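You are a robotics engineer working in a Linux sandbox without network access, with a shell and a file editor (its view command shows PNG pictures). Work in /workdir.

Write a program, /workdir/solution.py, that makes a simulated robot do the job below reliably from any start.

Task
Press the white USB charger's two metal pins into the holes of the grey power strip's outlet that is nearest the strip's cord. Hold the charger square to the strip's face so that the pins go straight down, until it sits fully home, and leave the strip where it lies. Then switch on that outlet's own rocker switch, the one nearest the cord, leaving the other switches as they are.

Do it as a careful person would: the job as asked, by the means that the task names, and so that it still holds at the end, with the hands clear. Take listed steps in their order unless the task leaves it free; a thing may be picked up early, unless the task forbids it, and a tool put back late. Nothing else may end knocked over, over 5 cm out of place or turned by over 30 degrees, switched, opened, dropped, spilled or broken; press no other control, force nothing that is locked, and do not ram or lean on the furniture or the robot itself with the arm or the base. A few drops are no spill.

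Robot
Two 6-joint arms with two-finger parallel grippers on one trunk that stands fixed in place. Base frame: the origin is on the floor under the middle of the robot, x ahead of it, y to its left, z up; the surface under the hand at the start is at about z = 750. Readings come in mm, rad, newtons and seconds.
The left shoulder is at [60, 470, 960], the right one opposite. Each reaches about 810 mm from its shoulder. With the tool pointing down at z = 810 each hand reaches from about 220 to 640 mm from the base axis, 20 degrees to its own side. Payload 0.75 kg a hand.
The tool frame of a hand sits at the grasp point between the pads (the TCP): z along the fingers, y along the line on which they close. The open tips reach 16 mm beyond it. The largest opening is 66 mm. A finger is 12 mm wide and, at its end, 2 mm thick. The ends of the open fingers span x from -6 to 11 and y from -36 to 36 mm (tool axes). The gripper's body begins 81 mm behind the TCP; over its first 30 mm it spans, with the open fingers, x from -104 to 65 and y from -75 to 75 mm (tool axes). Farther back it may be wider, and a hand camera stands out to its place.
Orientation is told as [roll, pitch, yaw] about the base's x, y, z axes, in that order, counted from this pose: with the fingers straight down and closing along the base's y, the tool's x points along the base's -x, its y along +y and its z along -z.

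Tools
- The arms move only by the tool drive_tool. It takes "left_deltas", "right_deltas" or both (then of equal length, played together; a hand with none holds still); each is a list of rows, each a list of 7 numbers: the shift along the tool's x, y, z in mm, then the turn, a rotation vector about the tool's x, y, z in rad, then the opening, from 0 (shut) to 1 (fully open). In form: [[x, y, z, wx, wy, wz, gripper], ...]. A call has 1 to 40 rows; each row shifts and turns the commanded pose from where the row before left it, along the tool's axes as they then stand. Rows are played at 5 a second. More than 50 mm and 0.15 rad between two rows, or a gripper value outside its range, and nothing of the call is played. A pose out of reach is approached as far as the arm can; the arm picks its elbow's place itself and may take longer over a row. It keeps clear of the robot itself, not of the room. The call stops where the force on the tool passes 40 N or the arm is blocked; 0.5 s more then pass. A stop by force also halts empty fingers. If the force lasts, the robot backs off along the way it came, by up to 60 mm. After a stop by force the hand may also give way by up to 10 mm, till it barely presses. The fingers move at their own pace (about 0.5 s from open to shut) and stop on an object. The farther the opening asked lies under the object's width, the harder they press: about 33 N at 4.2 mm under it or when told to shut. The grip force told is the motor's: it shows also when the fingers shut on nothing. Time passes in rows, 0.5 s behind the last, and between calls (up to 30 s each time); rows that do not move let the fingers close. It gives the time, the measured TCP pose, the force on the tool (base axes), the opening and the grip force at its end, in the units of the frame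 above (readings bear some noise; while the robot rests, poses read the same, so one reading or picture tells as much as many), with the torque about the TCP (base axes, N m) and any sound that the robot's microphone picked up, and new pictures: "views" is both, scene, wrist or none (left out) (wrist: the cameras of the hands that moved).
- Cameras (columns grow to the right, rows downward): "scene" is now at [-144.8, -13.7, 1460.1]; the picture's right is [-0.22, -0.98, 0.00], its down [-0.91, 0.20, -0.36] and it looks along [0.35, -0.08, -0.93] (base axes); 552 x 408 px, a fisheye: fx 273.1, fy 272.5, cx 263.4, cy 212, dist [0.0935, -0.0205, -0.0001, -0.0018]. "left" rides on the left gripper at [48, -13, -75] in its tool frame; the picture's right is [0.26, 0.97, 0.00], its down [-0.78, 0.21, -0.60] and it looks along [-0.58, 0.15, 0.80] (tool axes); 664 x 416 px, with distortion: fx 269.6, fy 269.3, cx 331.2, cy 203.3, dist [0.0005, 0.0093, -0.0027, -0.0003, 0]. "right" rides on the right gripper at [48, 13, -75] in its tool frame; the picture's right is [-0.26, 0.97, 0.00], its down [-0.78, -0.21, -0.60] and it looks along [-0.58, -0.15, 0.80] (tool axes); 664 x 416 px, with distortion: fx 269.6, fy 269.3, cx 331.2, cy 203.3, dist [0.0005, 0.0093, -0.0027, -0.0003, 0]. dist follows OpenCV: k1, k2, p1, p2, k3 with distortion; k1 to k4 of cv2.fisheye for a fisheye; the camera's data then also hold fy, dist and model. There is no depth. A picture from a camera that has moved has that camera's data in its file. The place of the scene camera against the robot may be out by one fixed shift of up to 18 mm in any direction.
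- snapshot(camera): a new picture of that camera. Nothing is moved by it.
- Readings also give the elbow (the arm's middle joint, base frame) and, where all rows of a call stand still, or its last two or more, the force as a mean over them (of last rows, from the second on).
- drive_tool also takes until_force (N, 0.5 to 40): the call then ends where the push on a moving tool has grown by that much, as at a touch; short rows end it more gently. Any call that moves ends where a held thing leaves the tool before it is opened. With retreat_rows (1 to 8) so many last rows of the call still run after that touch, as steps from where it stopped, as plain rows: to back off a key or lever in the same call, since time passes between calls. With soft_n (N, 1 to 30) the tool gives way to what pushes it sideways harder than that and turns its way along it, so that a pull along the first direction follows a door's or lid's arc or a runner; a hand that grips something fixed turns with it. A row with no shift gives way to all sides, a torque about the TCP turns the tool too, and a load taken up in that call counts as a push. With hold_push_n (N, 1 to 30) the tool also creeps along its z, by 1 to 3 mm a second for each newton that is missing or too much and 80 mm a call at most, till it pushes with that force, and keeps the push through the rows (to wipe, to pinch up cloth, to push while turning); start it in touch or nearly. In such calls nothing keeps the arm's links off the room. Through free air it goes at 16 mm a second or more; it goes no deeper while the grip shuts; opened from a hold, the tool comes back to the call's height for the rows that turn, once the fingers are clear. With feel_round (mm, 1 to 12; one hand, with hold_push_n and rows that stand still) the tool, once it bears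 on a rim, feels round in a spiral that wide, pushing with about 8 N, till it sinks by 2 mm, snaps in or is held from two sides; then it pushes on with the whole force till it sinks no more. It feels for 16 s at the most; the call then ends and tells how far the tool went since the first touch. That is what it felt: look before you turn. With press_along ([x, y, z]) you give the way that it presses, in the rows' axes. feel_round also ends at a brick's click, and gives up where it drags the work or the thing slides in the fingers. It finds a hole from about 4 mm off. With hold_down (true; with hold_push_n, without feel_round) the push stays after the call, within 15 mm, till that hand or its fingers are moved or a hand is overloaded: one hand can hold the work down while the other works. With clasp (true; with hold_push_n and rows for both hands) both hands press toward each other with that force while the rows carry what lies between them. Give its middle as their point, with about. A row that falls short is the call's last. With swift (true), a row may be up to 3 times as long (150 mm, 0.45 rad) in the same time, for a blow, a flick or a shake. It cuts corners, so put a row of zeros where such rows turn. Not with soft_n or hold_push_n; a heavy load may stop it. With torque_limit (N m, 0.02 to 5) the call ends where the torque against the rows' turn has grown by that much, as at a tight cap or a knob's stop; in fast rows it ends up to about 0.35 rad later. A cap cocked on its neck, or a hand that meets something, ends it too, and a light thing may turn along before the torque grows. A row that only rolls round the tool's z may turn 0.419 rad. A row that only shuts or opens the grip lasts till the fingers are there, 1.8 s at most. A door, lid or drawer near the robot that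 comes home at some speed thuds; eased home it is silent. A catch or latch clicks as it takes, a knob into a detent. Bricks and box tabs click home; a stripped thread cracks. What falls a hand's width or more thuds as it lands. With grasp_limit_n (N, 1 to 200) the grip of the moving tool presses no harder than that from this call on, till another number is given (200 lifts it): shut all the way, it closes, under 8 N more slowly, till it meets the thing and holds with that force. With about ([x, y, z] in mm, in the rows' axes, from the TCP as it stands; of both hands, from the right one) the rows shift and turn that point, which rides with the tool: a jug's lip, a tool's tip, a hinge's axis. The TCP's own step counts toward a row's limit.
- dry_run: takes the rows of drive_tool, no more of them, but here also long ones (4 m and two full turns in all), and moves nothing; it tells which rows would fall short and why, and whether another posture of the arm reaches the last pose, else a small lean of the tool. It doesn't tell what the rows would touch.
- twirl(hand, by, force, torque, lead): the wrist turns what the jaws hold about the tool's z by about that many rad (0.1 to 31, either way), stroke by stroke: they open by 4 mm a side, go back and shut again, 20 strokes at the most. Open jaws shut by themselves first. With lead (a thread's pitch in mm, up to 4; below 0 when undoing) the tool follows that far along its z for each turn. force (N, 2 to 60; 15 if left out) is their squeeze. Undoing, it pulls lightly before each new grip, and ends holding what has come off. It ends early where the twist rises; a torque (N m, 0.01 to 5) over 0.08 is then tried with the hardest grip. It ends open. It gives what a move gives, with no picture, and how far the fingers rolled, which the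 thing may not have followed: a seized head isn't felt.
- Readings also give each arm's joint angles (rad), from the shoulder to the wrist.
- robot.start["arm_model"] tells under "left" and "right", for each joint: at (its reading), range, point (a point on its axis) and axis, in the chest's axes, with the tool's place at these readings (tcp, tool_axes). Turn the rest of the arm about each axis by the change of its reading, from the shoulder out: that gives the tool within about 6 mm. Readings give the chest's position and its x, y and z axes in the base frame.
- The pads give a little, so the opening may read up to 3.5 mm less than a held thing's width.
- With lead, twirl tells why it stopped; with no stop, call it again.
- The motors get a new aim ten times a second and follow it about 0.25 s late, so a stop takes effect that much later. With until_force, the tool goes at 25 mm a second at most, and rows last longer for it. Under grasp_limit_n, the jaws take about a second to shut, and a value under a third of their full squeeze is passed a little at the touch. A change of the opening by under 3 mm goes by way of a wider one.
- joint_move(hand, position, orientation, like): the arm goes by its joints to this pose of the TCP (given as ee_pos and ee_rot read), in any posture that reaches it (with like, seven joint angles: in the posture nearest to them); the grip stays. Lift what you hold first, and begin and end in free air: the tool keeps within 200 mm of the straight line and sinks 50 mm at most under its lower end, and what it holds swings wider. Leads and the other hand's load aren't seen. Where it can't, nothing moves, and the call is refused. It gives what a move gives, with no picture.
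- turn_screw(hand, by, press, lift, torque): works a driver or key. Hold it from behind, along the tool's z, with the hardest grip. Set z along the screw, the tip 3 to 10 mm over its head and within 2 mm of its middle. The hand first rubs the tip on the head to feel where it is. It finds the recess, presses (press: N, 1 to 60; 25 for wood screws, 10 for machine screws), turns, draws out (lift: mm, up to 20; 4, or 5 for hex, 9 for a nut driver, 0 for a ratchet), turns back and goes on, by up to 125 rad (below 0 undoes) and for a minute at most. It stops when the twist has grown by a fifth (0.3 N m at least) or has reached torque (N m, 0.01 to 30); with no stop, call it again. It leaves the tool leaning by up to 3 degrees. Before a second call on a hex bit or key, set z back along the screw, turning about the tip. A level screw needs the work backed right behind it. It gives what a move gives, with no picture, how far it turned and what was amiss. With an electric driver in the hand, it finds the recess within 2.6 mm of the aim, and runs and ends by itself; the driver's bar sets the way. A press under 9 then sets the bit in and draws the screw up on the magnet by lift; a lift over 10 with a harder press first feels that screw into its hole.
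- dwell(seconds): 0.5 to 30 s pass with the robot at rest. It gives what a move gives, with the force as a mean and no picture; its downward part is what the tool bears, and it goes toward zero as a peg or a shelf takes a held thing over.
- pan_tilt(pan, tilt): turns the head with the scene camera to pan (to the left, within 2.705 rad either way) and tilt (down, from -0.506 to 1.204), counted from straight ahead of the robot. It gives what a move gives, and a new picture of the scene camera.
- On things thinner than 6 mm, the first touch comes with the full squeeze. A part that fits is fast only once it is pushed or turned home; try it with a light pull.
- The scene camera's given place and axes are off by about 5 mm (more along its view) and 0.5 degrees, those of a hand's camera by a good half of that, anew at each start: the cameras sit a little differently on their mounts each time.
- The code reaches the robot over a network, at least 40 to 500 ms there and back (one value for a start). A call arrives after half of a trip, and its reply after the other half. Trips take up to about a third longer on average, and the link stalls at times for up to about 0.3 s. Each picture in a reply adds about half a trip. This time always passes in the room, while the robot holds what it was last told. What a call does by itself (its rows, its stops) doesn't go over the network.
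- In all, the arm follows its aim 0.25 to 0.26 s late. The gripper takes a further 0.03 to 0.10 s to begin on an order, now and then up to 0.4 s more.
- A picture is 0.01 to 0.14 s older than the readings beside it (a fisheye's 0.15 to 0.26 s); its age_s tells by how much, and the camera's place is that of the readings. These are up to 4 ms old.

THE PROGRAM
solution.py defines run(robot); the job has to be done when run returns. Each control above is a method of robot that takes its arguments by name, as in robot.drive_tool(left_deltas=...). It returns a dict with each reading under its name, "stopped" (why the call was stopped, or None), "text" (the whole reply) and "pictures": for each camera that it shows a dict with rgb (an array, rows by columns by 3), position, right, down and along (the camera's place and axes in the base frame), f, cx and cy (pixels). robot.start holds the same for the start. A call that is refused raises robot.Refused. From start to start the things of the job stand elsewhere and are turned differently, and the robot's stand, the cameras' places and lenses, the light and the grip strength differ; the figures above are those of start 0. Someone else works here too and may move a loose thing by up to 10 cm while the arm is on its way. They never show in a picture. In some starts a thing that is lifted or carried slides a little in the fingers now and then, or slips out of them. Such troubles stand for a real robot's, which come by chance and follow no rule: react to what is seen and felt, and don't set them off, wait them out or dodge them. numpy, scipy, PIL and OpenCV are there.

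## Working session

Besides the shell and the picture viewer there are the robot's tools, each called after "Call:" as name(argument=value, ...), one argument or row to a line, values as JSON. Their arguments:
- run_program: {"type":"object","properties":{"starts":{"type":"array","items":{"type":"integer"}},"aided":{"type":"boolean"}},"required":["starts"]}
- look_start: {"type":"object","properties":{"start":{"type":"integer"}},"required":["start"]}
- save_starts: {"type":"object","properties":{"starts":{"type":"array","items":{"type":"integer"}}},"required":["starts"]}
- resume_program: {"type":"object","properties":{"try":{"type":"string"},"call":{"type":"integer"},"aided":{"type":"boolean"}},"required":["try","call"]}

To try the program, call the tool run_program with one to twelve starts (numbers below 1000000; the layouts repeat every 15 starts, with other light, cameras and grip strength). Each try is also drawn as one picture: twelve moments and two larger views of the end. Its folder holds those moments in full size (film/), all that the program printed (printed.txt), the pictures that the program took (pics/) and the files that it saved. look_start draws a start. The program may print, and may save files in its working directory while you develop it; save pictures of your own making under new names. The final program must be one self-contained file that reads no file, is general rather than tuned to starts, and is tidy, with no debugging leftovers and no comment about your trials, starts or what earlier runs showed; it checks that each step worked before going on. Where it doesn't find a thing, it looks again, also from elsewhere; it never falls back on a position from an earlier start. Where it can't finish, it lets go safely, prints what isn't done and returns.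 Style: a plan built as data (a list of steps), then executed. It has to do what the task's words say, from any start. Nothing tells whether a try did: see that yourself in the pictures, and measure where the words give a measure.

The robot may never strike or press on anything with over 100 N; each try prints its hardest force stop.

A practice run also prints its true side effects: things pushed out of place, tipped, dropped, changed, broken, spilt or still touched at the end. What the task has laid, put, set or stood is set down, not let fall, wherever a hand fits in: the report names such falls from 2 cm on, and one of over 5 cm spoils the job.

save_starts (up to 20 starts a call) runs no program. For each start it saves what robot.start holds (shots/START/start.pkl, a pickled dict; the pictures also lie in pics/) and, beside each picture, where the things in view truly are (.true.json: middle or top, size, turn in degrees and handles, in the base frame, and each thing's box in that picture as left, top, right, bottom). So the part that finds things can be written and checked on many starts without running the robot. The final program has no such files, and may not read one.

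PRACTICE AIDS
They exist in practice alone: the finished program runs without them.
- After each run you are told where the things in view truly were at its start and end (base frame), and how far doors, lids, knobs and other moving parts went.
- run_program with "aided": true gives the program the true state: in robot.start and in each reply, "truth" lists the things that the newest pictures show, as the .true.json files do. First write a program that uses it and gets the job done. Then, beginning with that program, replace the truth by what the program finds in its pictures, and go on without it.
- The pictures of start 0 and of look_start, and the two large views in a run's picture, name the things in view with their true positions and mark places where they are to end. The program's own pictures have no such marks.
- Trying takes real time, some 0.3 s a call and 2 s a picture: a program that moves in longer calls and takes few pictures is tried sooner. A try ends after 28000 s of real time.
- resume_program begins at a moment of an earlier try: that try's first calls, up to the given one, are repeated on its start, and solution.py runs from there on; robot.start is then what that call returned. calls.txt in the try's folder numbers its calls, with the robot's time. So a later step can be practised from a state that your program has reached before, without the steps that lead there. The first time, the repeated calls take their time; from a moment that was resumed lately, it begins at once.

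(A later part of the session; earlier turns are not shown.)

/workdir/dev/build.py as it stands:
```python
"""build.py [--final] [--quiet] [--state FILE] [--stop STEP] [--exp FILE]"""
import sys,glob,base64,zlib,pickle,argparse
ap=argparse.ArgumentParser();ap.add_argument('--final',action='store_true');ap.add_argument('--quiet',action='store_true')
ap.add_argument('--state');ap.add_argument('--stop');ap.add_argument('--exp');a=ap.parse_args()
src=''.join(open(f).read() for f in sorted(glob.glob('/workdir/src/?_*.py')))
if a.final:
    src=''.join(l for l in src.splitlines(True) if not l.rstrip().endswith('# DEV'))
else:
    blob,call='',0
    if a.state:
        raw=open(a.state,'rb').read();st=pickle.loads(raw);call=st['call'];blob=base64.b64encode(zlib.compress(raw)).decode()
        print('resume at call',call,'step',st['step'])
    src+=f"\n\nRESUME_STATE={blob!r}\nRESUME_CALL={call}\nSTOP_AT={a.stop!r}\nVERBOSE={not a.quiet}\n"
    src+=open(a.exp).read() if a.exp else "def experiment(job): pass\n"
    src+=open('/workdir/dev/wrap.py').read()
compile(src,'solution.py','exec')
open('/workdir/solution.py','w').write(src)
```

```bash
cd /workdir; sed -n 1290,1700p solution.py
```

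```text
        if self.holding() and self.depth(arm.tool @ self.grip) < FIRM_DEPTH:
            arm.rise(20)
            self.lay_down(plan_return(arm, self.room, hold, self.charger))
        else:
            self.release()

    def park(self, but=None):
        if self.grip is not None:
            self.free_hand()
        for arm in self.arms_out:
            if arm is not but:
                rest = shift((300, -450 * arm.sign, 1035)) @ facing(-Z, Y)
                if arm.tool[2, 3] < self.face + 40:
                    arm.rise(LIFT)
                arm.travel(self.room, arm.postures(rest)[0])
                arm.follow([arm.joints])
        if but and but not in self.arms_out:
            but.drive(np.zeros((1, 6)))
            but.aim = but.joints
        self.arms_out = [but] if but else []

    def set_down_here(self):
        if self.grip is not None:
            arm = self.move.arm
            arm.press(shift((self.room.table - arm.tool[2, 3]) * Z) @ arm.tool, np.zeros(3), 1.5)
            arm.ease()
            self.release()

    def give_up(self):
        """Lets go safely and draws the hands back, as far as that can be done."""
        for action in (self.park, self.set_down_here, self.park):
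            with suppress(Trouble, self.robot.Refused):
                action()

    # looking

    def scene(self):
        self.park()
        data = self.robot.pan_tilt(pan=0, tilt=1.0)["pictures"]["scene"]
        return Picture(data, camera_place(data))

    def pictures_of(self, points, elevations, distances, good=None):
        """Hand camera pictures of these points, from unlike places, by the nearer arm first.

        `good` tells which of several camera positions will do.
        """
        arms = sorted(self.arms, key=lambda arm: norm(arm.shoulder - points.mean(axis=0)))
        taken = 0
        for farther, arm in product((0, 70), arms):
            views = arm.views(self.room, points, elevations, np.add(distances, farther))
            if good:
                views = views[good(carry(arm.tool_at(views), arm.mount[:3, 3]))]
            if len(views) and taken < 4:
                self.park(but=arm)
                arm.set_gap(FULL_GAP)
                for joints in spread_out(views, 2, np.median(views, axis=0)):
                    arm.travel(self.room, joints)
                    taken += 1
                    yield arm.look()

    def find_strip(self):
        scene, before = self.scene(), self.room.strip
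        self.room.strip = None
        self.room.map_clutter(scene)
        places = spot_strips(scene, self.face - STRIP_HEIGHT / 2)[:2]
        places += [] if before is None else [carry(before, HOLES.mean(axis=0))]
        for place in places + SEARCH_PLACES:
            for picture in self.pictures_of(square_round(place, 40), (60, 75), (260, 300)):
                sighting = sight_strip(picture, self.face, before)
                if sighting is not None:
                    strip = picture.place @ sighting.pose
                    unmoved = before is not None and apart(before, strip)[0] < 15
                    if sighting.holes.sum() >= (9 if unmoved else 13 if self.seat is None else 12):
                        self.note_strip(strip)
                        return
        raise Trouble("the strip was not found")

    def note_strip(self, strip):
        self.room.strip = flat_pose(*strip[:2, 3], self.face, heading_of(strip))

    def calibrate_arms(self):
        records, holes = [], carry(self.room.strip, HOLES)
        for arm in self.arms_out + [arm for arm in self.arms if arm not in self.arms_out]:
            views = arm.views(self.room, holes, (40, 55, 70), (180, 225, 280))
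            if len(views):
                self.park(but=arm)
                arm.set_gap(FULL_GAP)
                for joints in spread_out(views, 6, arm.joints):
                    arm.travel(self.room, joints)
                    sighting = sight_strip(arm.look(), self.face, self.room.strip)
                    if sighting is not None and sighting.holes.sum() >= 11:
                        records.append((arm, arm.joints, sighting))
        if len(records) < 5:
            raise Trouble("the strip was seen too seldom")
        strip, misfit = calibrate(self.arms, records, self.room.strip)
        if misfit > 6:
            for arm in self.arms:
                arm.offsets, arm.mount = np.zeros(6), arm.given_mount
            raise Trouble("the views of the strip do not agree")
        self.room.strip, self.room.table = strip, strip[2, 3] - STRIP_HEIGHT
        self.calibrated = True

    def find_charger(self):
        scene = self.scene()
        scene.place = shift(-scene_error(scene, self.room.strip)) @ scene.place
        self.room.map_clutter(scene)
        spots = spot_chargers(scene, self.room.table + 19)
        places = spots[:3]
        if self.charger is not None:
            places.insert(0 if self.plugged_in() else 1, carry(self.charger, BODY_MIDDLE))
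        for place in places + SEARCH_PLACES:
            for picture in self.pictures_of(square_round(place, 22), (65, 78), (170, 210)):
                charger = self.charger_in(picture, place)
                if charger is not None:
                    self.charger = self.room.charger = charger
                    errors = [spot - carry(charger, BODY_MIDDLE) for spot in spots]
                    if errors and norm(errors).min() < 30:
                        scene.place = shift(-min(errors, key=norm)) @ scene.place
                    self.room.map_clutter(scene, charger)
                    return
        raise Trouble("the charger was not found")

    def charger_in(self, picture, place):
        if norm((place - self.room.strip[:3, 3])[:2]) < 60:
            match = sight_plugged(picture, inv(picture.place) @ self.room.strip, 2.0)
            if match.body > 0.8 and self.depth(picture.place @ match.pose) > 1:
                return picture.place @ match.pose
        return sight_charger(picture, place, (self.room.table, self.face))

    # carrying

    def follow_charger(self, arm):
        """Checks from near by that the charger still lies there, and refines its pose."""
        picture, up = arm.look(), self.charger[2, :3]
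        guess = inv(picture.place) @ self.charger
        match = refit_charger(picture, guess, up, resting_slack(up, 0.02, 2.0))
        distance, angle = apart(guess @ shift(BODY_MIDDLE), match.pose @ shift(BODY_MIDDLE))
        if match.body < 0.62 or distance > 12 or angle > 12 * DEG:
            raise Trouble("the charger no longer lies where it was")
        self.charger = picture.place @ match.pose

    def holding(self):
        return self.move.arm.opening == 0 and self.move.arm.gap > 2 * BODY_HALF[0] - 7

    def sight_grip(self):
        """A picture, and the match for the charger in the fingers (told in the tool frame)."""
        arm = self.move.arm
        picture = arm.look()
        if not self.holding():
            raise Trouble("the charger is not between the fingers")
        guess, closing = inv(arm.mount) @ self.grip, np.round(self.move.hold.tool[:3, 1])
        match = refit_charger(picture, guess, closing, (6, 6, 6, 0.2, 0.1, 0.1), held=True)
        return picture, match._replace(pose=arm.mount @ match.pose)

    def check_grip(self):
        """Notes how the charger sits in the fingers now; gives the picture."""
        picture, match = self.sight_grip()
        if match.body < 0.62:
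            raise Trouble("the charger can't be made out in the fingers")
        self.grip = match.pose
        return picture

    def take(self):
        arm, hold, _ = self.move
        self.failed_holds.append(hold)
        self.park(but=arm)
        arm.set_gap(hold.gap)
        self.room.charger = self.charger
        arm.hover(self.room, self.charger @ hold.tool, hold.gap, LIFT)
        for height in (LIFT, 20):
            arm.glide(shift(height * Z) @ self.charger @ hold.tool, within=2)
            self.follow_charger(arm)
        arm.glide(self.charger @ hold.tool, within=1.5)
        self.grip, self.room.charger = inv(arm.tool) @ self.charger, None
        arm.set_gap(0)
        if not self.holding():
            raise Trouble("the fingers have missed the charger")
        arm.rise(25)
        self.check_grip()

    def bring_over(self, charger, rise):
        """Carries the charger to so far above this pose."""
        arm, hold, _ = self.move
        load = carry(self.grip, CHARGER_POINTS[::10])
        arm.hover(self.room, charger @ hold.tool, arm.gap, rise, load)

    def release(self):
        arm, hold, _ = self.move
        self.charger = arm.tool @ self.grip
        self.room.charger, self.grip = self.charger if self.holding() else None, None
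        arm.set_gap(hold.gap)
        arm.rise(LIFT)

    def lay_down(self, place):
        arm, hold, _ = self.move
        self.bring_over(place, 30)
        with suppress(Trouble):
            self.check_grip()
        if self.holding():
            tool = place @ hold.tool
            spare = carry(tool @ self.grip, CHARGER_POINTS)[:, 2].min() - self.room.table
            arm.glide(shift((7 - spare) * Z) @ tool, within=3, tries=3)
            arm.press(shift((-2 - spare) * Z) @ tool, np.zeros(3), 1.5)
            arm.ease()
        self.release()

    def lay_handy(self):
        for _ in range(5):
            self.move = plan_move(self.arms, self.room.bare(), self.charger, self.failed_holds)
            if self.move.place is None:
                return
            self.take()
            self.lay_down(self.move.place)
            self.find_charger()
        raise Trouble("the charger does not come to lie handy")

    # plugging in

    def check_slide(self):
        """Checks that the camera can still see pins and holes, and the arm reach the outlet."""
        arm, hold, _ = self.move
        distance, angle = apart(hold.tool, inv(self.grip))
        if distance > 4 or angle > 4 * DEG:
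            eye = carry(inv(self.grip), arm.mount[:3, 3])
            effort = seat_efforts(arm, self.room, inv(self.grip))[self.seat]
            if not 15 < eye[2] < 62 or effort == np.inf:
                raise Trouble("the charger has slid too far in the fingers")

    def bring_to_outlet(self):
        arm, hold, _ = self.move
        self.seat, self.outlet = seat_efforts(arm, self.room, hold.tool).argmin(), self.room.strip
        self.check_slide()
        self.bring_over(self.room.strip @ SEATS[self.seat], PIN_LENGTH + HOVER)

    def sight_outlet(self, anew=False):
        """Looks at pins and holes, and notes where the outlet is."""
        picture = self.check_grip()
        self.check_slide()
        picture.mask_charger(inv(self.move.arm.mount) @ self.grip)
        sighting = track_strip(picture, self.room.strip)
        if sighting is None:
            raise Trouble("the strip is not seen where it was")
        if anew:
            other = sight_strip(picture, self.face)
            outdone = other is not None and other.holes.sum() > sighting.holes.sum() + 1
            if outdone or not sighting.holes[:3].any():
                raise Trouble("the outlet is not seen where it was")
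        strip = picture.place @ sighting.pose
        if sighting.holes[:2].all() or apart(self.outlet, strip)[0] > 1.5:
            self.outlet = strip
            self.note_strip(strip)

    def tips(self):
        """Where each pin's tip is, counted from the mouth of its hole."""
        charger = inv(self.home) @ self.move.arm.tool @ self.grip
        return carry(charger, PIN_TIPS) - PIN_TIPS * (1, 1, 0)

    def tool_for(self, height):
        """The tool's pose that holds the charger square and this far above its home."""
        return self.home @ shift(height * Z) @ inv(self.grip)

    def steer_pins(self):
        arm = self.move.arm
        self.sight_outlet()
        arm.glide(self.tool_for(PIN_LENGTH + 11), within=1.5)
        self.sight_outlet(anew=True)
        for allowed in (0.9, 1.3, 1.8, 2.5):
            for height in (7, 5):
                if self.tips()[:, 2].min() > height + 1:
                    arm.glide(self.tool_for(PIN_LENGTH + height), within=0.7, tries=1)
            arm.glide(self.tool_for(PIN_LENGTH + 3), within=0.7)
            if self.tips()[:, 2].min() < 0:
                arm.rise(8)
            self.sight_outlet()
            tips = self.tips()
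            if norm(tips[:, :2]).max() < allowed and tips[:, 2].max() < 5 + 1.5 * allowed:
                return
        raise Trouble("the pins do not come to stand over the holes")

    def push(self, least, most):
        """Presses the held charger straight down, and notes how deep its pins have sunk."""
        if self.move.arm.press(self.tool_for(-1), self.grip[:3, 3], most, least):
            self.sunk = PIN_LENGTH
            return
        _, match = self.sight_grip()
        if match.body > 0.7:  # once the pins are hidden, only a slide along them is sure
            slide = carry(inv(self.grip) @ match.pose, BODY_MIDDLE) - BODY_MIDDLE
            self.grip = match.pose if match.pins > 0.8 else self.grip @ shift(slide * Z)
        self.sunk = -self.tips()[:, 2].max()

    def set_pins(self):
        self.push(0, 6)
        if self.sunk < 2:
            self.misses += 1
            self.move.arm.ease()
            self.move.arm.rise(20)
            raise Trouble("the pins did not find the holes")

    def press_in(self):
        for least, most, enough in ((6, 14, PIN_LENGTH), (16, 19, PIN_LENGTH - 1.5)):
            if self.sunk < enough:
                self.push(least, most)
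        self.move.arm.ease()
        if self.sunk < FIRM_DEPTH:
            raise Trouble("the pins do not go into the outlet")
        self.release()

    # pressing with the fingertips

    def inspect(self):
        """Looks from the rockers' side; gives the charger's gap from home and the lamp's state."""
        def good(eyes):
            eyes = carry(inv(strip), eyes)
            return (eyes[:, 1] < -70) & (eyes[:, 2] < 1.6 * norm(eyes[:, :2]))

        strip = self.room.strip
        back = box_corners(((-16, -26, 40), (16, 26, 40)))
        points = carry(strip, np.vstack([HOLES, LAMPS, back]))
        for picture in self.pictures_of(points, (35, 45, 55), (170, 200, 240, 280), good):
            sighting = track_strip(picture, strip)
            if sighting is not None and sighting.holes.sum() >= 9:
                match = sight_plugged(picture, sighting.pose, 0.3)
                sitting = inv(sighting.pose) @ match.pose
                lit = lamp_lit(picture, picture.place @ sighting.pose)
                if match.body > 0.7 and lit is not None:
                    self.note_strip(picture.place @ sighting.pose)
                    self.charger = self.room.charger = self.room.strip @ sitting
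                    return sitting[2, 3], lit
        raise Trouble("the charger is not seen in the outlet")

    def poke(self, spot, normal, force, steepest):
        """Presses with the shut fingertips on a spot of a face, both told in the strip frame."""
        strip = self.room.strip
        arm, tool, point = plan_poke(self.arms, self.room, carry(strip, spot),
                                     strip[:3, :3] @ normal, steepest)
        self.park(but=arm)
        arm.set_gap(0)
        arm.hover(self.room, shift(9 * Z) @ tool, 0.0, LIFT)
        arm.glide(shift(25 * Z) @ tool, within=2)
        picture = arm.look()
        match = refit_charger(picture, inv(picture.place) @ self.charger, Z,
                              (3, 3, 0.5, 0.01, 0.01, 0.02), with_pins=False)
        moved = (picture.place @ match.pose - self.charger)[:3, 3] * (1, 1, 0)
        if match.body < 0.55 or norm(moved) > 5:
            raise Trouble("the strip is no longer where it was")
        tool = shift(moved) @ tool
        arm.glide(shift(7 * Z) @ tool, within=1)
        arm.press(shift(-1 * Z) @ tool, point, force)
        arm.ease()
        arm.rise(LIFT)

    def seat_fully(self):
        for allowed, force in ((1.2, 16), (1.8, 22), (2.4, None)):
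            if self.inspect()[0] < allowed:
                return
            if force:
                back = carry(inv(self.room.strip) @ self.charger, (0, -3, 2 * BODY_HALF[2]))
                self.poke(back * (1, 1, 0) + 2 * BODY_HALF[2] * Z, Z, force, 30)
        raise Trouble("the charger does not go fully home")

    def switch_on(self):
        for force in (6, 10, 15):
            self.poke(ROCKER_END, spin(Y, ROCKER_TILT)[:3, 2], force, 50)
            if self.inspect()[1]:
                return
        raise Trouble("the outlet's lamp stays dark")


# ---------------------------------------------------------------- the plan

# A step is skipped where `needless` holds; after a trouble the plan goes on at `back_to`.
Step = namedtuple("Step", "name action needless back_to", defaults=[None, "find the strip"])

PLAN = [
    Step("find the strip", Job.find_strip),
    Step("calibrate the arms", Job.calibrate_arms, Job.is_calibrated),
    Step("find the charger", Job.find_charger),
    Step("lay the charger handy", Job.lay_handy, Job.plugged_in),
    Step("take the charger", Job.take, Job.plugged_in),
    Step("bring it to the outlet", Job.bring_to_outlet, Job.plugged_in),
    Step("steer the pins over the holes", Job.steer_pins, Job.plugged_in),
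    Step("set the pins into the holes", Job.set_pins, Job.plugged_in,
         back_to="steer the pins over the holes"),
    Step("press the charger in", Job.press_in, Job.plugged_in),
    Step("see that it sits fully home", Job.seat_fully),
    Step("switch the outlet on", Job.switch_on),
    Step("withdraw the hands", Job.park, back_to="withdraw the hands"),
]
MOST_TROUBLES = 20


def run(robot):
    job = Job(robot)
    names, at, troubles = [step.name for step in PLAN], 0, 0
    while at < len(PLAN):
        step = PLAN[at]
        try:
            if not (step.needless and step.needless(job)):
                step.action(job)
            at += 1
        except (Trouble, robot.Refused) as trouble:
            print(f"{step.name}: {trouble}")
            troubles += 1
            if troubles == MOST_TROUBLES:
                job.give_up()
                print("Not done:", "; ".join(names[at:]))
                return
            at = names.index(step.back_to)
```

```bash
cd /workdir; cp solution.py dev/solution_final_v1.py; ls runs/021_start75 | head; grep -n -i -B4 -A4 "stop" runs/021_start75/calls.txt | cut -c1-260 | head -40; for s in 75 76 77 78 79 80 81 82 83 84 85 86; do echo "== $s: $(cat runs/021_start$s/printed.txt 2>/dev/null | tr '\n' '|')"; done
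```

```text
calls.txt
film
film.png
pics
printed.txt
solution.py
== 75: 
== 76: 
== 77: steer the pins over the holes: the charger has slid too far in the fingers|
== 78: 
== 79: 
== 80: 
== 81: steer the pins over the holes: the charger has slid too far in the fingers|bring it to the outlet: the charger has slid too far in the fingers|
== 82: 
== 83: 
== 84: 
== 85: 
== 86: 
```

View /workdir/runs/021_start75/film.png

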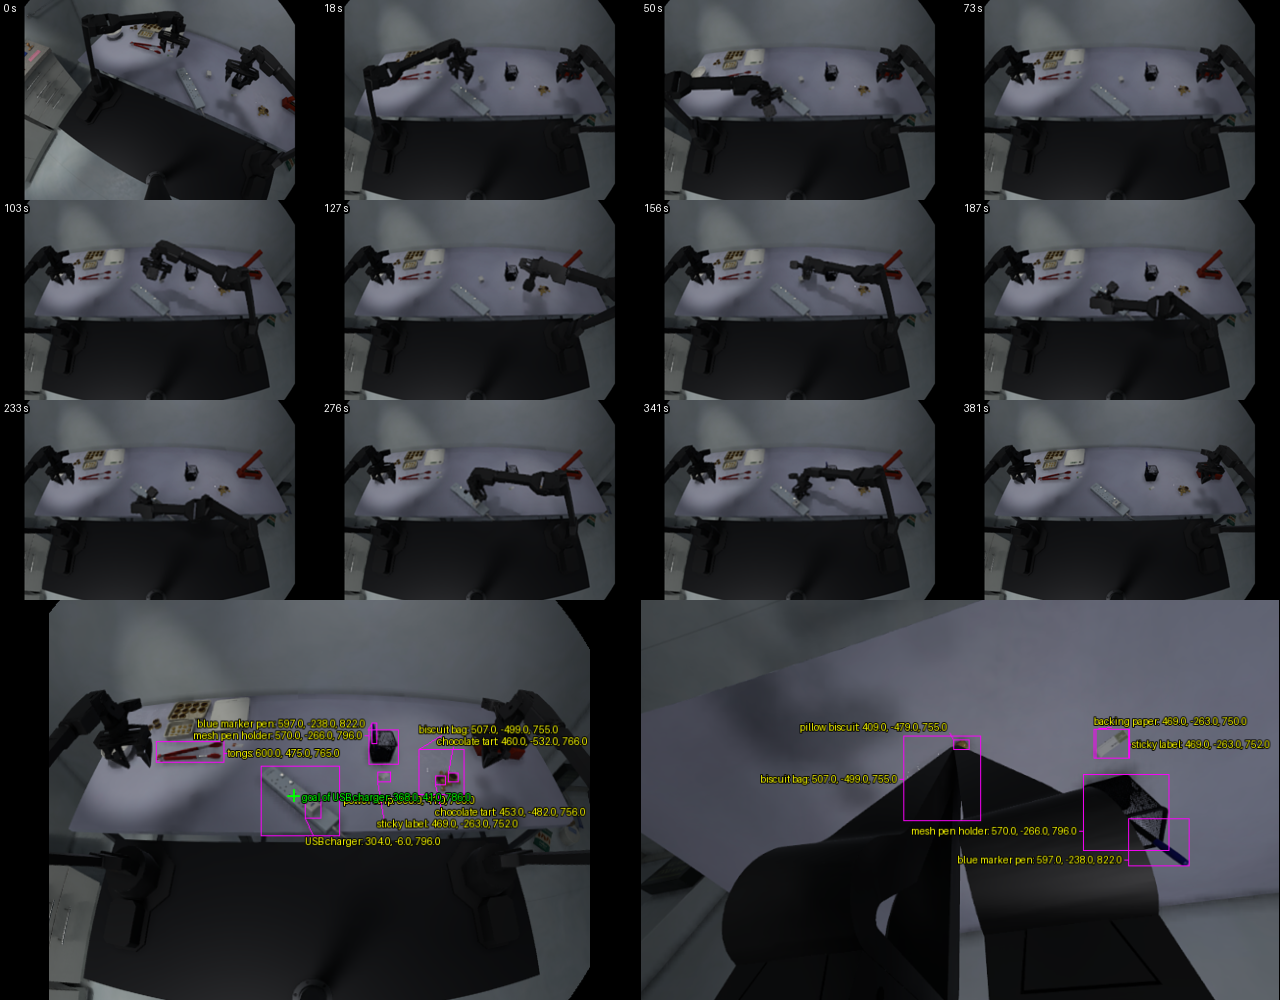

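```bash
cd /workdir; head -5 runs/021_start75/calls.txt | cut -c1-300; grep -n -i -E "force|block|reach|heard" runs/021_start75/calls.txt | cut -c1-300 | head; ls runs/021_start75/pics | grep png | tr '\n' ' '; cat dev/mont.py
```

```text
1 3.6 s drive_tool
2 4.6 s drive_tool
3 8.6 s drive_tool
4 9.5 s drive_tool
5 10.9 s pan_tilt
000_left.png 000_right.png 000_scene.png 006_scene.png 011_left.png 014_left.png 017_left.png 020_left.png 023_left.png 028_left.png 030_left.png 040_right.png 042_right.png 045_right.png 050_right.png 052_right.png 056_right.png 062_scene.png 067_right.png 074_right.png 079_right.png 085_right.png 089_right.png 091_right.png 100_right.png 106_right.png 113_right.png 122_right.png 136_left.png 146_right.png 170_left.png 181_right.png 201_left.png import sys
from PIL import Image, ImageDraw
def mont(files,out,cols=3,scale=1.0,crop=None):
    ims=[Image.open(f).convert('RGB') for f in files]
    if crop: ims=[i.crop(crop) for i in ims]
    ims=[i.resize((int(i.width*scale),int(i.height*scale)),Image.BICUBIC) for i in ims]
    w=max(i.width for i in ims);h=max(i.height for i in ims)
    W=Image.new('RGB',(w*min(cols,len(ims)),h*((len(ims)+cols-1)//cols)))
    for k,(i,f) in enumerate(zip(ims,files)):
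        ImageDraw.Draw(i).text((3,3),'/'.join(f.split('/')[-3:]).replace('pics/',''),fill=(255,255,0))
        W.paste(i,((k%cols)*w,(k//cols)*h))
    W.save(out)
if __name__=='__main__':
    mont(sys.argv[4:],sys.argv[1],int(sys.argv[2]),float(sys.argv[3]))
```

```bash
cd /workdir; files=""; for s in 75 76 77 78 79 80 81 82 83 84 85 86; do f=$(ls runs/021_start$s/pics/*.png | sort | tail -1); files="$files $f"; done; python3 dev/mont.py /tmp/ends.png 3 0.75 $files; cat runs/021_start75/calls.txt | awk '{printf "%s:%s ", $1,$2} END{print ""}'
```

```text
1:3.6 2:4.6 3:8.6 4:9.5 5:10.9 6:11.8 7:13.0 8:17.8 9:18.6 10:20.0 11:21.6 12:22.4 13:26.6 14:27.4 15:34.1 16:34.8 17:43.5 18:44.3 19:50.2 20:55.8 21:56.5 22:59.3 23:60.1 24:66.7 25:72.8 26:73.8 27:74.6 28:75.7 29:80.9 30:81.7 31:85.8 32:86.5 33:89.6 34:90.3 35:96.8 36:102.7 37:103.5 38:107.6 39:108.3 40:117.2 41:118.0 42:126.5 43:133.7 44:134.7 45:135.7 46:137.0 47:138.1 48:143.7 49:144.5 50:150.0 51:155.9 52:161.4 53:162.4 54:163.4 55:164.1 56:166.0 57:167.0 58:167.9 59:168.7 60:170.4 61:171.3 62:172.7 63:174.5 64:175.2 65:181.1 66:186.6 67:187.4 68:189.0 69:189.7 70:191.0 71:192.0 72:193.0 73:193.9 74:194.9 75:195.9 76:196.8 77:197.6 78:198.7 79:199.9 80:200.9 81:201.8 82:202.8 83:203.6 84:204.7 85:205.8 86:206.8 87:207.7 88:208.7 89:209.5 90:211.4 91:213.2 92:215.0 93:216.8 94:218.5 95:220.3 96:222.1 97:222.8 98:228.0 99:229.8 100:231.6 101:232.9 102:234.3 103:236.9 104:243.1 105:244.1 106:244.9 107:246.0 108:253.1 109:253.8 110:261.7 111:262.7 112:263.4 113:265.4 114:271.2 115:273.2 116:274.1 117:275.1 118:275.9 119:277.5 120:278.5 121:279.4 122:280.6 123:281.6 124:283.4 125:285.1 126:286.9 127:288.7 128:290.4 129:292.2 130:293.8 131:295.0 132:296.4 133:298.9 134:305.0 135:306.0 136:306.7 137:307.9 138:314.9 139:315.7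 140:323.4 141:324.4 142:325.2 143:326.3 144:331.9 145:333.9 146:334.9 147:335.8 148:336.9 149:337.7 150:339.3 151:340.3 152:341.3 153:342.2 154:344.0 155:345.8 156:347.5 157:349.1 158:350.7 159:352.2 160:353.6 161:356.2 162:361.8 163:362.8 164:363.6 165:364.7 166:371.7 167:372.5 168:380.0 169:380.9 
```

View /tmp/ends.png

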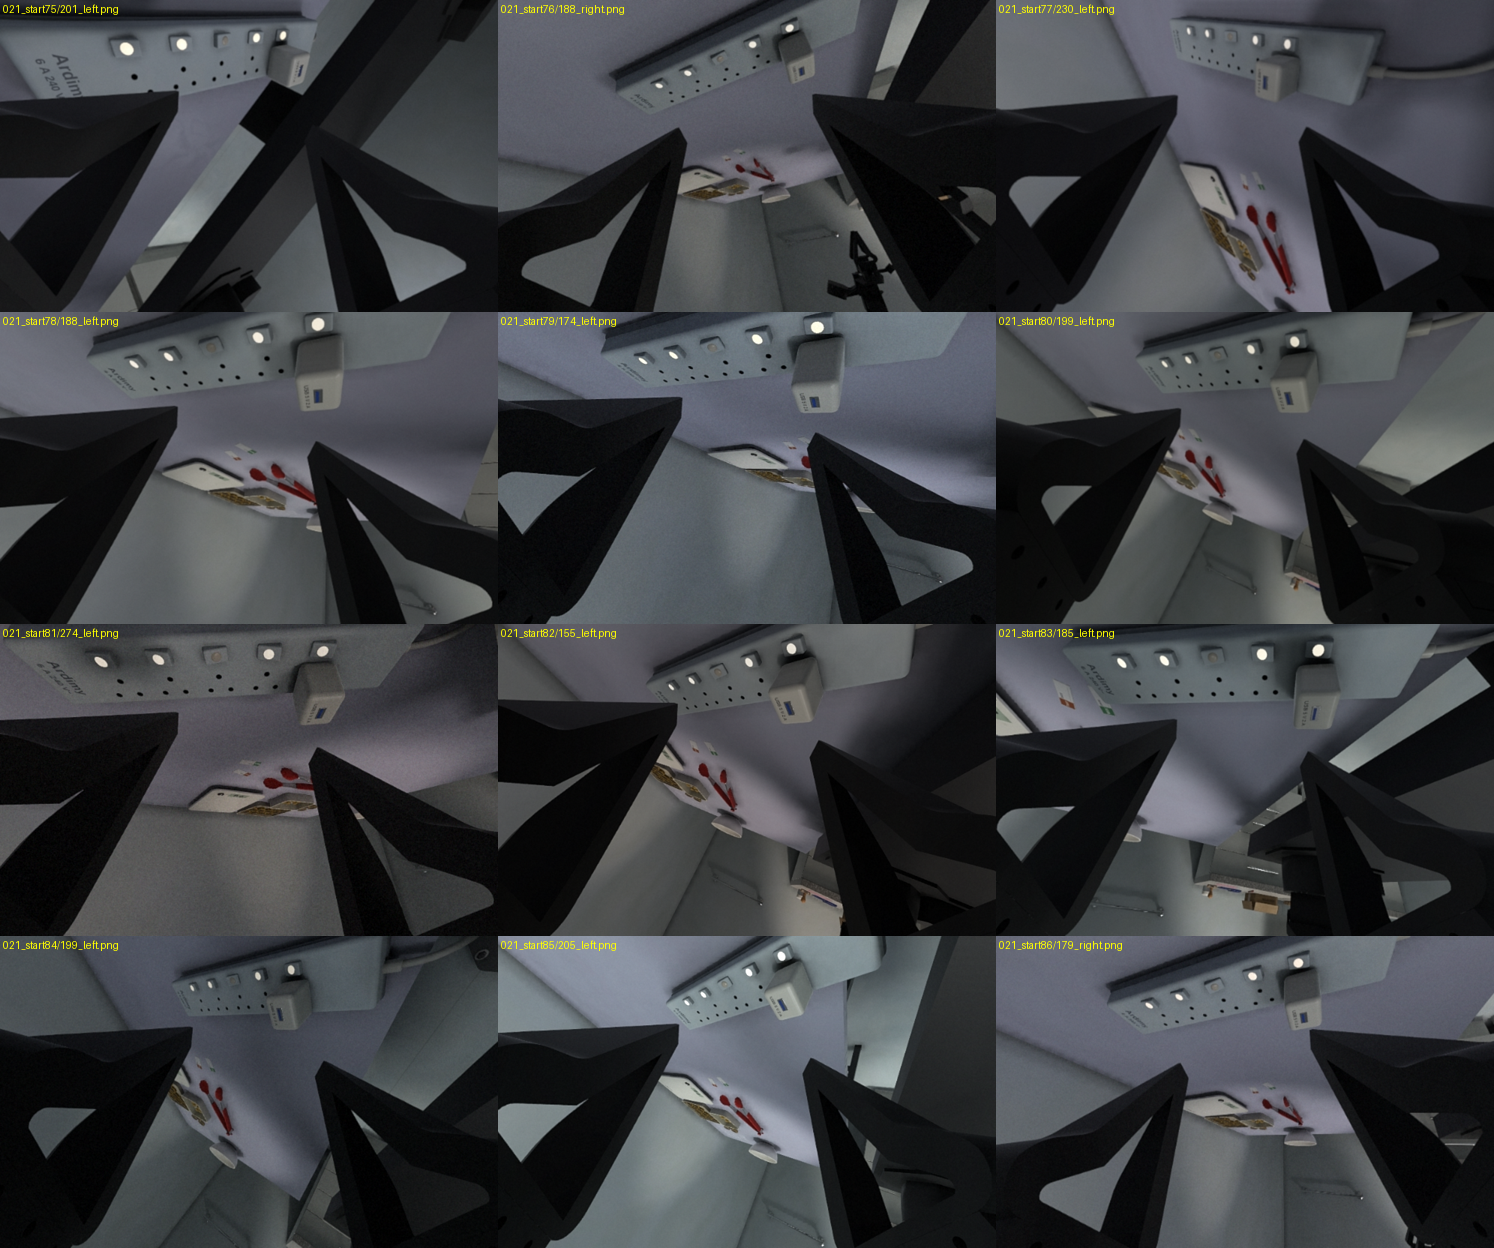

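```bash
cd /workdir; python3 dev/build.py --quiet; cat dev/sum.py | head -40
```

```text
import sys,glob,re,pickle,numpy as np
for d in sorted(sum((glob.glob(f'/workdir/runs/{p}*') for p in sys.argv[1:]),[]),key=lambda d:(d.split('/')[-1][:3],int(d.split('start')[-1]))):
    try: L=open(d+'/debug.txt').read().split('\n')
    except Exception: print(d,'no debug');continue
    g=lambda pat:[l for l in L if re.search(pat,l)]
    f=lambda pat:[float(m[1]) for l in L for m in [re.search(pat,l)] if m]
    print(d.split('/')[-1],'misfit',f(r'misfit (\S+)'),'moves',[l.split()[2][0] for l in g(r'\] move ')],'near',min(f(r'near look (\S+)'),default=0),'grip',min(f(r'\] grip \S+ (\S+)'),default=0),'holes',min(f(r'\] outlet (\d+)'),default=0),'looks',len(g('tips')),'pokes',len(g(r'\] poke ')),'pre',f(r'before poke (\S+)'),'insp',[(m[1],m[2]) for l in L for m in [re.search(r'inspect \d+ \[.*?\] (\S+) \[.*?(\S+)\s*\]',l)] if m])
    for l in g('TROUBLE|STOPPED'): print('     ',l[:170])
    p=open(d+'/printed.txt').read()
    if 'Traceback' in p or 'Error' in p or 'Not done' in p: print(p[-600:])
```

Call:
run_program(
  starts=[75],
  aided=true,
)

```text
start 75: the program ran to its end; ended at 307 s after 122 calls; force stops 0; side effects: none; picture: runs/022_start75/film.png
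truly, at the start (base frame, mm): USB charger middle [539.0, -43.0, 769.0], turned -163.0 degrees; power strip middle [368.0, 40.0, 766.0], turned 135.0 degrees; fifth outlet switch middle [325.0, -29.0, 784.0], turned to -11.0 degrees (shut -11.0, open 11.0); first outlet switch middle [446.0, 94.0, 784.0], turned to 11.0 degrees (shut -11.0, open 11.0); second outlet switch middle [416.0, 63.0, 784.0], turned to 11.0 degrees (shut -11.0, open 11.0); third outlet switch middle [386.0, 32.0, 784.0], turned to -11.0 degrees (shut -11.0, open 11.0); sealer outlet switch middle [356.0, 2.0, 784.0], turned to 11.0 degrees (shut -11.0, open 11.0); sticky label middle [469.0, -263.0, 752.0], turned -59.0 degrees; backing paper middle [469.0, -263.0, 750.0], turned -59.0 degrees; mix label middle [585.0, 270.0, 750.0], turned -78.0 degrees; backing paper middle [585.0, 270.0, 750.0], turned -78.0 degrees; blue marker pen middle [597.0, -238.0, 822.0], turned -57.0 degrees; mesh pen holder middle [570.0, -266.0, 796.0], turned -86.0 degrees; tart label middle [635.0, 285.0, 750.0], turned -98.0 degrees; backing paper middle [635.0, 285.0, 750.0], turned -98.0 degrees; blue marker cap middle [597.0, -254.0, 768.0], turned -57.0 degrees
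truly, at the end (base frame, mm): USB charger middle [304.0, -5.0, 797.0], turned 136.0 degrees; power strip middle [368.0, 42.0, 766.0], turned 135.0 degrees; fifth outlet switch middle [326.0, -26.0, 784.0], turned to 11.0 degrees (shut -11.0, open 11.0); pillow biscuit middle [409.0, -479.0, 755.0], turned -69.0 degrees; chocolate tart middle [453.0, -482.0, 756.0], turned -72.0 degrees; chocolate tart middle [460.0, -532.0, 766.0], turned -33.0 degrees; biscuit bag middle [507.0, -499.0, 755.0]; sticky label middle [469.0, -263.0, 752.0], turned -59.0 degrees; backing paper middle [469.0, -263.0, 750.0], turned -59.0 degrees; tongs middle [600.0, 475.0, 765.0], turned -84.0 degrees; mesh pen holder middle [570.0, -266.0, 796.0], turned -86.0 degrees; blue marker pen middle [597.0, -238.0, 822.0], turned -57.0 degrees
truly, parts that move: fifth outlet switch turns from -11 (shut) to 11 (open) degrees: -11 at the start, -11 to 11 on the way, 11 at the end; first outlet switch turns from -11 (shut) to 11 (open) degrees: 11 at the start, 11 to 11 on the way, 11 at the end; second outlet switch turns from -11 (shut) to 11 (open) degrees: 11 at the start, 11 to 11 on the way, 11 at the end; third outlet switch turns from -11 (shut) to 11 (open) degrees: -11 at the start, -11 to -11 on the way, -11 at the end; sealer outlet switch turns from -11 (shut) to 11 (open) degrees: 11 at the start, 11 to 11 on the way, 11 at the end
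calls 122 cpu 21
```

```bash
cd /workdir; cat > solution.py <<'E'
def run(robot):
    print(robot.start.get("stopped"), "|", robot.start["text"][:700].replace("\n", "; "))
E
```

```text
(no output)
```

Call:
resume_program(
  try="runs/021_start75",
  call=96,
  aided=true,
)

```text
start 75: the program ran to its end; ended at 222 s after 0 calls; force stops 0; side effects: charger is still touched; picture: runs/023_start75/film.png
truly, at the start (base frame, mm): USB charger middle [539.0, -43.0, 769.0], turned -163.0 degrees; power strip middle [368.0, 40.0, 766.0], turned 135.0 degrees; fifth outlet switch middle [325.0, -29.0, 784.0], turned to -11.0 degrees (shut -11.0, open 11.0); first outlet switch middle [446.0, 94.0, 784.0], turned to 11.0 degrees (shut -11.0, open 11.0); second outlet switch middle [416.0, 63.0, 784.0], turned to 11.0 degrees (shut -11.0, open 11.0); third outlet switch middle [386.0, 32.0, 784.0], turned to -11.0 degrees (shut -11.0, open 11.0); sealer outlet switch middle [356.0, 2.0, 784.0], turned to 11.0 degrees (shut -11.0, open 11.0); sticky label middle [469.0, -263.0, 752.0], turned -59.0 degrees; backing paper middle [469.0, -263.0, 750.0], turned -59.0 degrees; mix label middle [585.0, 270.0, 750.0], turned -78.0 degrees; backing paper middle [585.0, 270.0, 750.0], turned -78.0 degrees; blue marker pen middle [597.0, -238.0, 822.0], turned -57.0 degrees; mesh pen holder middle [570.0, -266.0, 796.0], turned -86.0 degrees; tart label middle [635.0, 285.0, 750.0], turned -98.0 degrees; backing paper middle [635.0, 285.0, 750.0], turned -98.0 degrees; blue marker cap middle [597.0, -254.0, 768.0], turned -57.0 degrees
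truly, at the end (base frame, mm): USB charger middle [304.0, -6.0, 801.0], turned 136.0 degrees; power strip middle [368.0, 41.0, 766.0], turned 135.0 degrees; sealer outlet switch middle [356.0, 3.0, 784.0], turned to 11.0 degrees (shut -11.0, open 11.0); third outlet switch middle [386.0, 33.0, 784.0], turned to -11.0 degrees (shut -11.0, open 11.0); second outlet switch middle [416.0, 64.0, 784.0], turned to 11.0 degrees (shut -11.0, open 11.0); first outlet switch middle [447.0, 95.0, 784.0], turned to 11.0 degrees (shut -11.0, open 11.0); sticky label middle [469.0, -263.0, 752.0], turned -59.0 degrees; blue marker pen middle [597.0, -238.0, 822.0], turned -57.0 degrees; mesh pen holder middle [570.0, -266.0, 796.0], turned -86.0 degrees; mix label middle [585.0, 270.0, 750.0], turned -78.0 degrees; backing paper middle [585.0, 270.0, 750.0], turned -78.0 degrees; tongs middle [600.0, 475.0, 765.0], turned -84.0 degrees; tart label middle [635.0, 285.0, 750.0], turned -98.0 degrees; backing paper middle [635.0, 285.0, 750.0], turned -98.0 degrees
truly, parts that move: fifth outlet switch turns from -11 (shut) to 11 (open) degrees: -11 at the start, -11 to -11 on the way, -11 at the end; first outlet switch turns from -11 (shut) to 11 (open) degrees: 11 at the start, 11 to 11 on the way, 11 at the end; second outlet switch turns from -11 (shut) to 11 (open) degrees: 11 at the start, 11 to 11 on the way, 11 at the end; third outlet switch turns from -11 (shut) to 11 (open) degrees: -11 at the start, -11 to -11 on the way, -11 at the end; sealer outlet switch turns from -11 (shut) to 11 (open) degrees: 11 at the start, 11 to 11 on the way, 11 at the end
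None | time: 222.1; left_ee_pos: [296.7, 450.6, 1036.2]; left_ee_rot: [-0.016, -0.007, 0.002]; left_force: [-0.3, 0.0, 0.2]; left_mean force: [0.0, -0.11, 0.1]; left_torque: [0.06, 0.0, -0.01]; left_finger_gap: 66.0; left_grasp_force: 0.1; left_joint angles: [0.07, -0.403, 0.0, 2.053, 0.016, 1.485, 0.068]; left_elbow: [-3.0, 474.1, 1259.1]; right_ee_pos: [301.7, -7.7, 811.5]; right_ee_rot: [0.077, -0.805, -0.922]; right_force: [2.9, 17.0, 14.8]; right_mean force: [1.96, 16.12, 14.8]; right_torque: [-0.26, 0.19, -0.25]; right_finger_gap: 30.8; right_grasp_force: 26.9; right_joint angles: [1.325, 1.133, 0.0, 0.721, -0.667, 1.752, 2.248]; right_elbow: [133.1, -181.9, 1032.9]; right joints allow a turn about the tool's z
```

Call:
resume_program(
  try="runs/021_start75",
  call=131,
  aided=true,
)

```text
start 75: the program ran to its end; ended at 295 s after 0 calls; force stops 1, the hardest at 40 N; side effects: charger is still touched; picture: runs/024_start75/film.png
truly, at the start (base frame, mm): USB charger middle [539.0, -43.0, 769.0], turned -163.0 degrees; power strip middle [368.0, 40.0, 766.0], turned 135.0 degrees; fifth outlet switch middle [325.0, -29.0, 784.0], turned to -11.0 degrees (shut -11.0, open 11.0); first outlet switch middle [446.0, 94.0, 784.0], turned to 11.0 degrees (shut -11.0, open 11.0); second outlet switch middle [416.0, 63.0, 784.0], turned to 11.0 degrees (shut -11.0, open 11.0); third outlet switch middle [386.0, 32.0, 784.0], turned to -11.0 degrees (shut -11.0, open 11.0); sealer outlet switch middle [356.0, 2.0, 784.0], turned to 11.0 degrees (shut -11.0, open 11.0); sticky label middle [469.0, -263.0, 752.0], turned -59.0 degrees; backing paper middle [469.0, -263.0, 750.0], turned -59.0 degrees; mix label middle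 [585.0, 270.0, 750.0], turned -78.0 degrees; backing paper middle [585.0, 270.0, 750.0], turned -78.0 degrees; blue marker pen middle [597.0, -238.0, 822.0], turned -57.0 degrees; mesh pen holder middle [570.0, -266.0, 796.0], turned -86.0 degrees; tart label middle [635.0, 285.0, 750.0], turned -98.0 degrees; backing paper middle [635.0, 285.0, 750.0], turned -98.0 degrees; blue marker cap middle [597.0, -254.0, 768.0], turned -57.0 degrees
truly, at the end (base frame, mm): USB charger middle [305.0, -6.0, 796.0], turned 137.0 degrees; power strip middle [368.0, 41.0, 766.0], turned 135.0 degrees; sealer outlet switch middle [356.0, 3.0, 784.0], turned to 11.0 degrees (shut -11.0, open 11.0); third outlet switch middle [386.0, 33.0, 784.0], turned to -11.0 degrees (shut -11.0, open 11.0); second outlet switch middle [417.0, 64.0, 784.0], turned to 11.0 degrees (shut -11.0, open 11.0); first outlet switch middle [447.0, 95.0, 784.0], turned to 11.0 degrees (shut -11.0, open 11.0); sticky label middle [469.0, -263.0, 752.0], turned -59.0 degrees; blue marker pen middle [597.0, -238.0, 822.0], turned -57.0 degrees; mesh pen holder middle [570.0, -266.0, 796.0], turned -86.0 degrees; tongs middle [600.0, 475.0, 765.0], turned -84.0 degrees; tart label middle [635.0, 285.0, 750.0], turned -98.0 degrees
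truly, parts that move: fifth outlet switch turns from -11 (shut) to 11 (open) degrees: -11 at the start, -11 to -11 on the way, -11 at the end; first outlet switch turns from -11 (shut) to 11 (open) degrees: 11 at the start, 11 to 11 on the way, 11 at the end; second outlet switch turns from -11 (shut) to 11 (open) degrees: 11 at the start, 11 to 11 on the way, 11 at the end; third outlet switch turns from -11 (shut) to 11 (open) degrees: -11 at the start, -11 to -11 on the way, -11 at the end; sealer outlet switch turns from -11 (shut) to 11 (open) degrees: 11 at the start, 11 to 11 on the way, 11 at the end; kitchen scale tare button slides from 0 (shut) to 2 (open) mm: -0 at the start, -0 to -0 on the way, -0 at the end
stopped in row 4 (right hand): the force on the tool passed its limit at 40 N (the readings are from after the stop); the commanded pose is now the measured one | time: 295.0; left_ee_pos: [303.3, 445.8, 1034.7]; left_ee_rot: [-0.011, -0.021, -0.018]; left_force: [-1.5, 0.2, -0.8]; left_mean force: [-1.53, -0.06, -0.67]; left_torque: [0.02, -0.17, -0.02]; left_finger_gap: 66.0; left_grasp_force: 0.1; left_joint angles: [0.093, -0.389, 0.0, 2.046, 0.009, 1.463, 0.072]; left_elbow: [1.0, 475.1, 1260.1]; right_ee_pos: [305.1, -8.6, 841.5]; right_ee_rot: [-0.019, 0.011, -1.169]; right_force: [1.3, 1.5, 2.9]; right_mean force: [8.97, 18.27, 33.06]; right_torque: [-0.05, -0.1, -0.02]; right_finger_gap: 0.0; right_grasp_force: 20.8; right_joint angles: [1.075, 0.723, 0.0, 1.204, 0.021, 1.222, 2.238]; right_elbow: [176.1, -255.9, 1145.9]; right joints allow a turn about the too
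```

```bash
cd /workdir; python3 dev/mont.py /tmp/m75.png 2 1.0 runs/021_start75/pics/113_right.png runs/021_start75/pics/122_right.png runs/021_start75/pics/136_left.png runs/021_start75/pics/170_left.png; ls runs/021_start75/film
```

```text
00_0s.png
01_18s.png
02_50s.png
03_73s.png
04_103s.png
05_127s.png
06_156s.png
07_187s.png
08_233s.png
09_276s.png
10_341s.png
11_381s.png
```

View /tmp/m75.png

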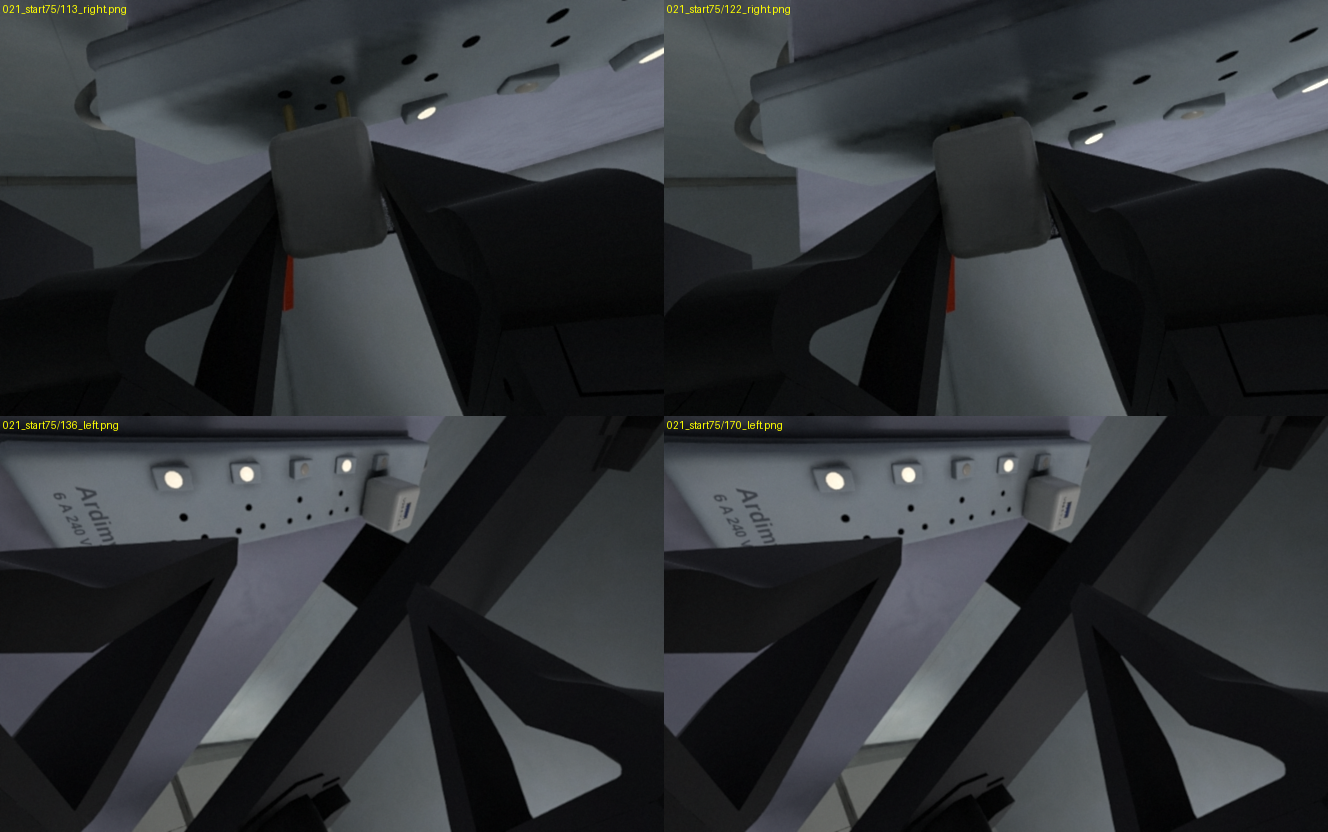

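```bash
cd /workdir; python3 dev/build.py --final; cmp solution.py dev/solution_final_v1.py && echo identical
```

```text
identical
```

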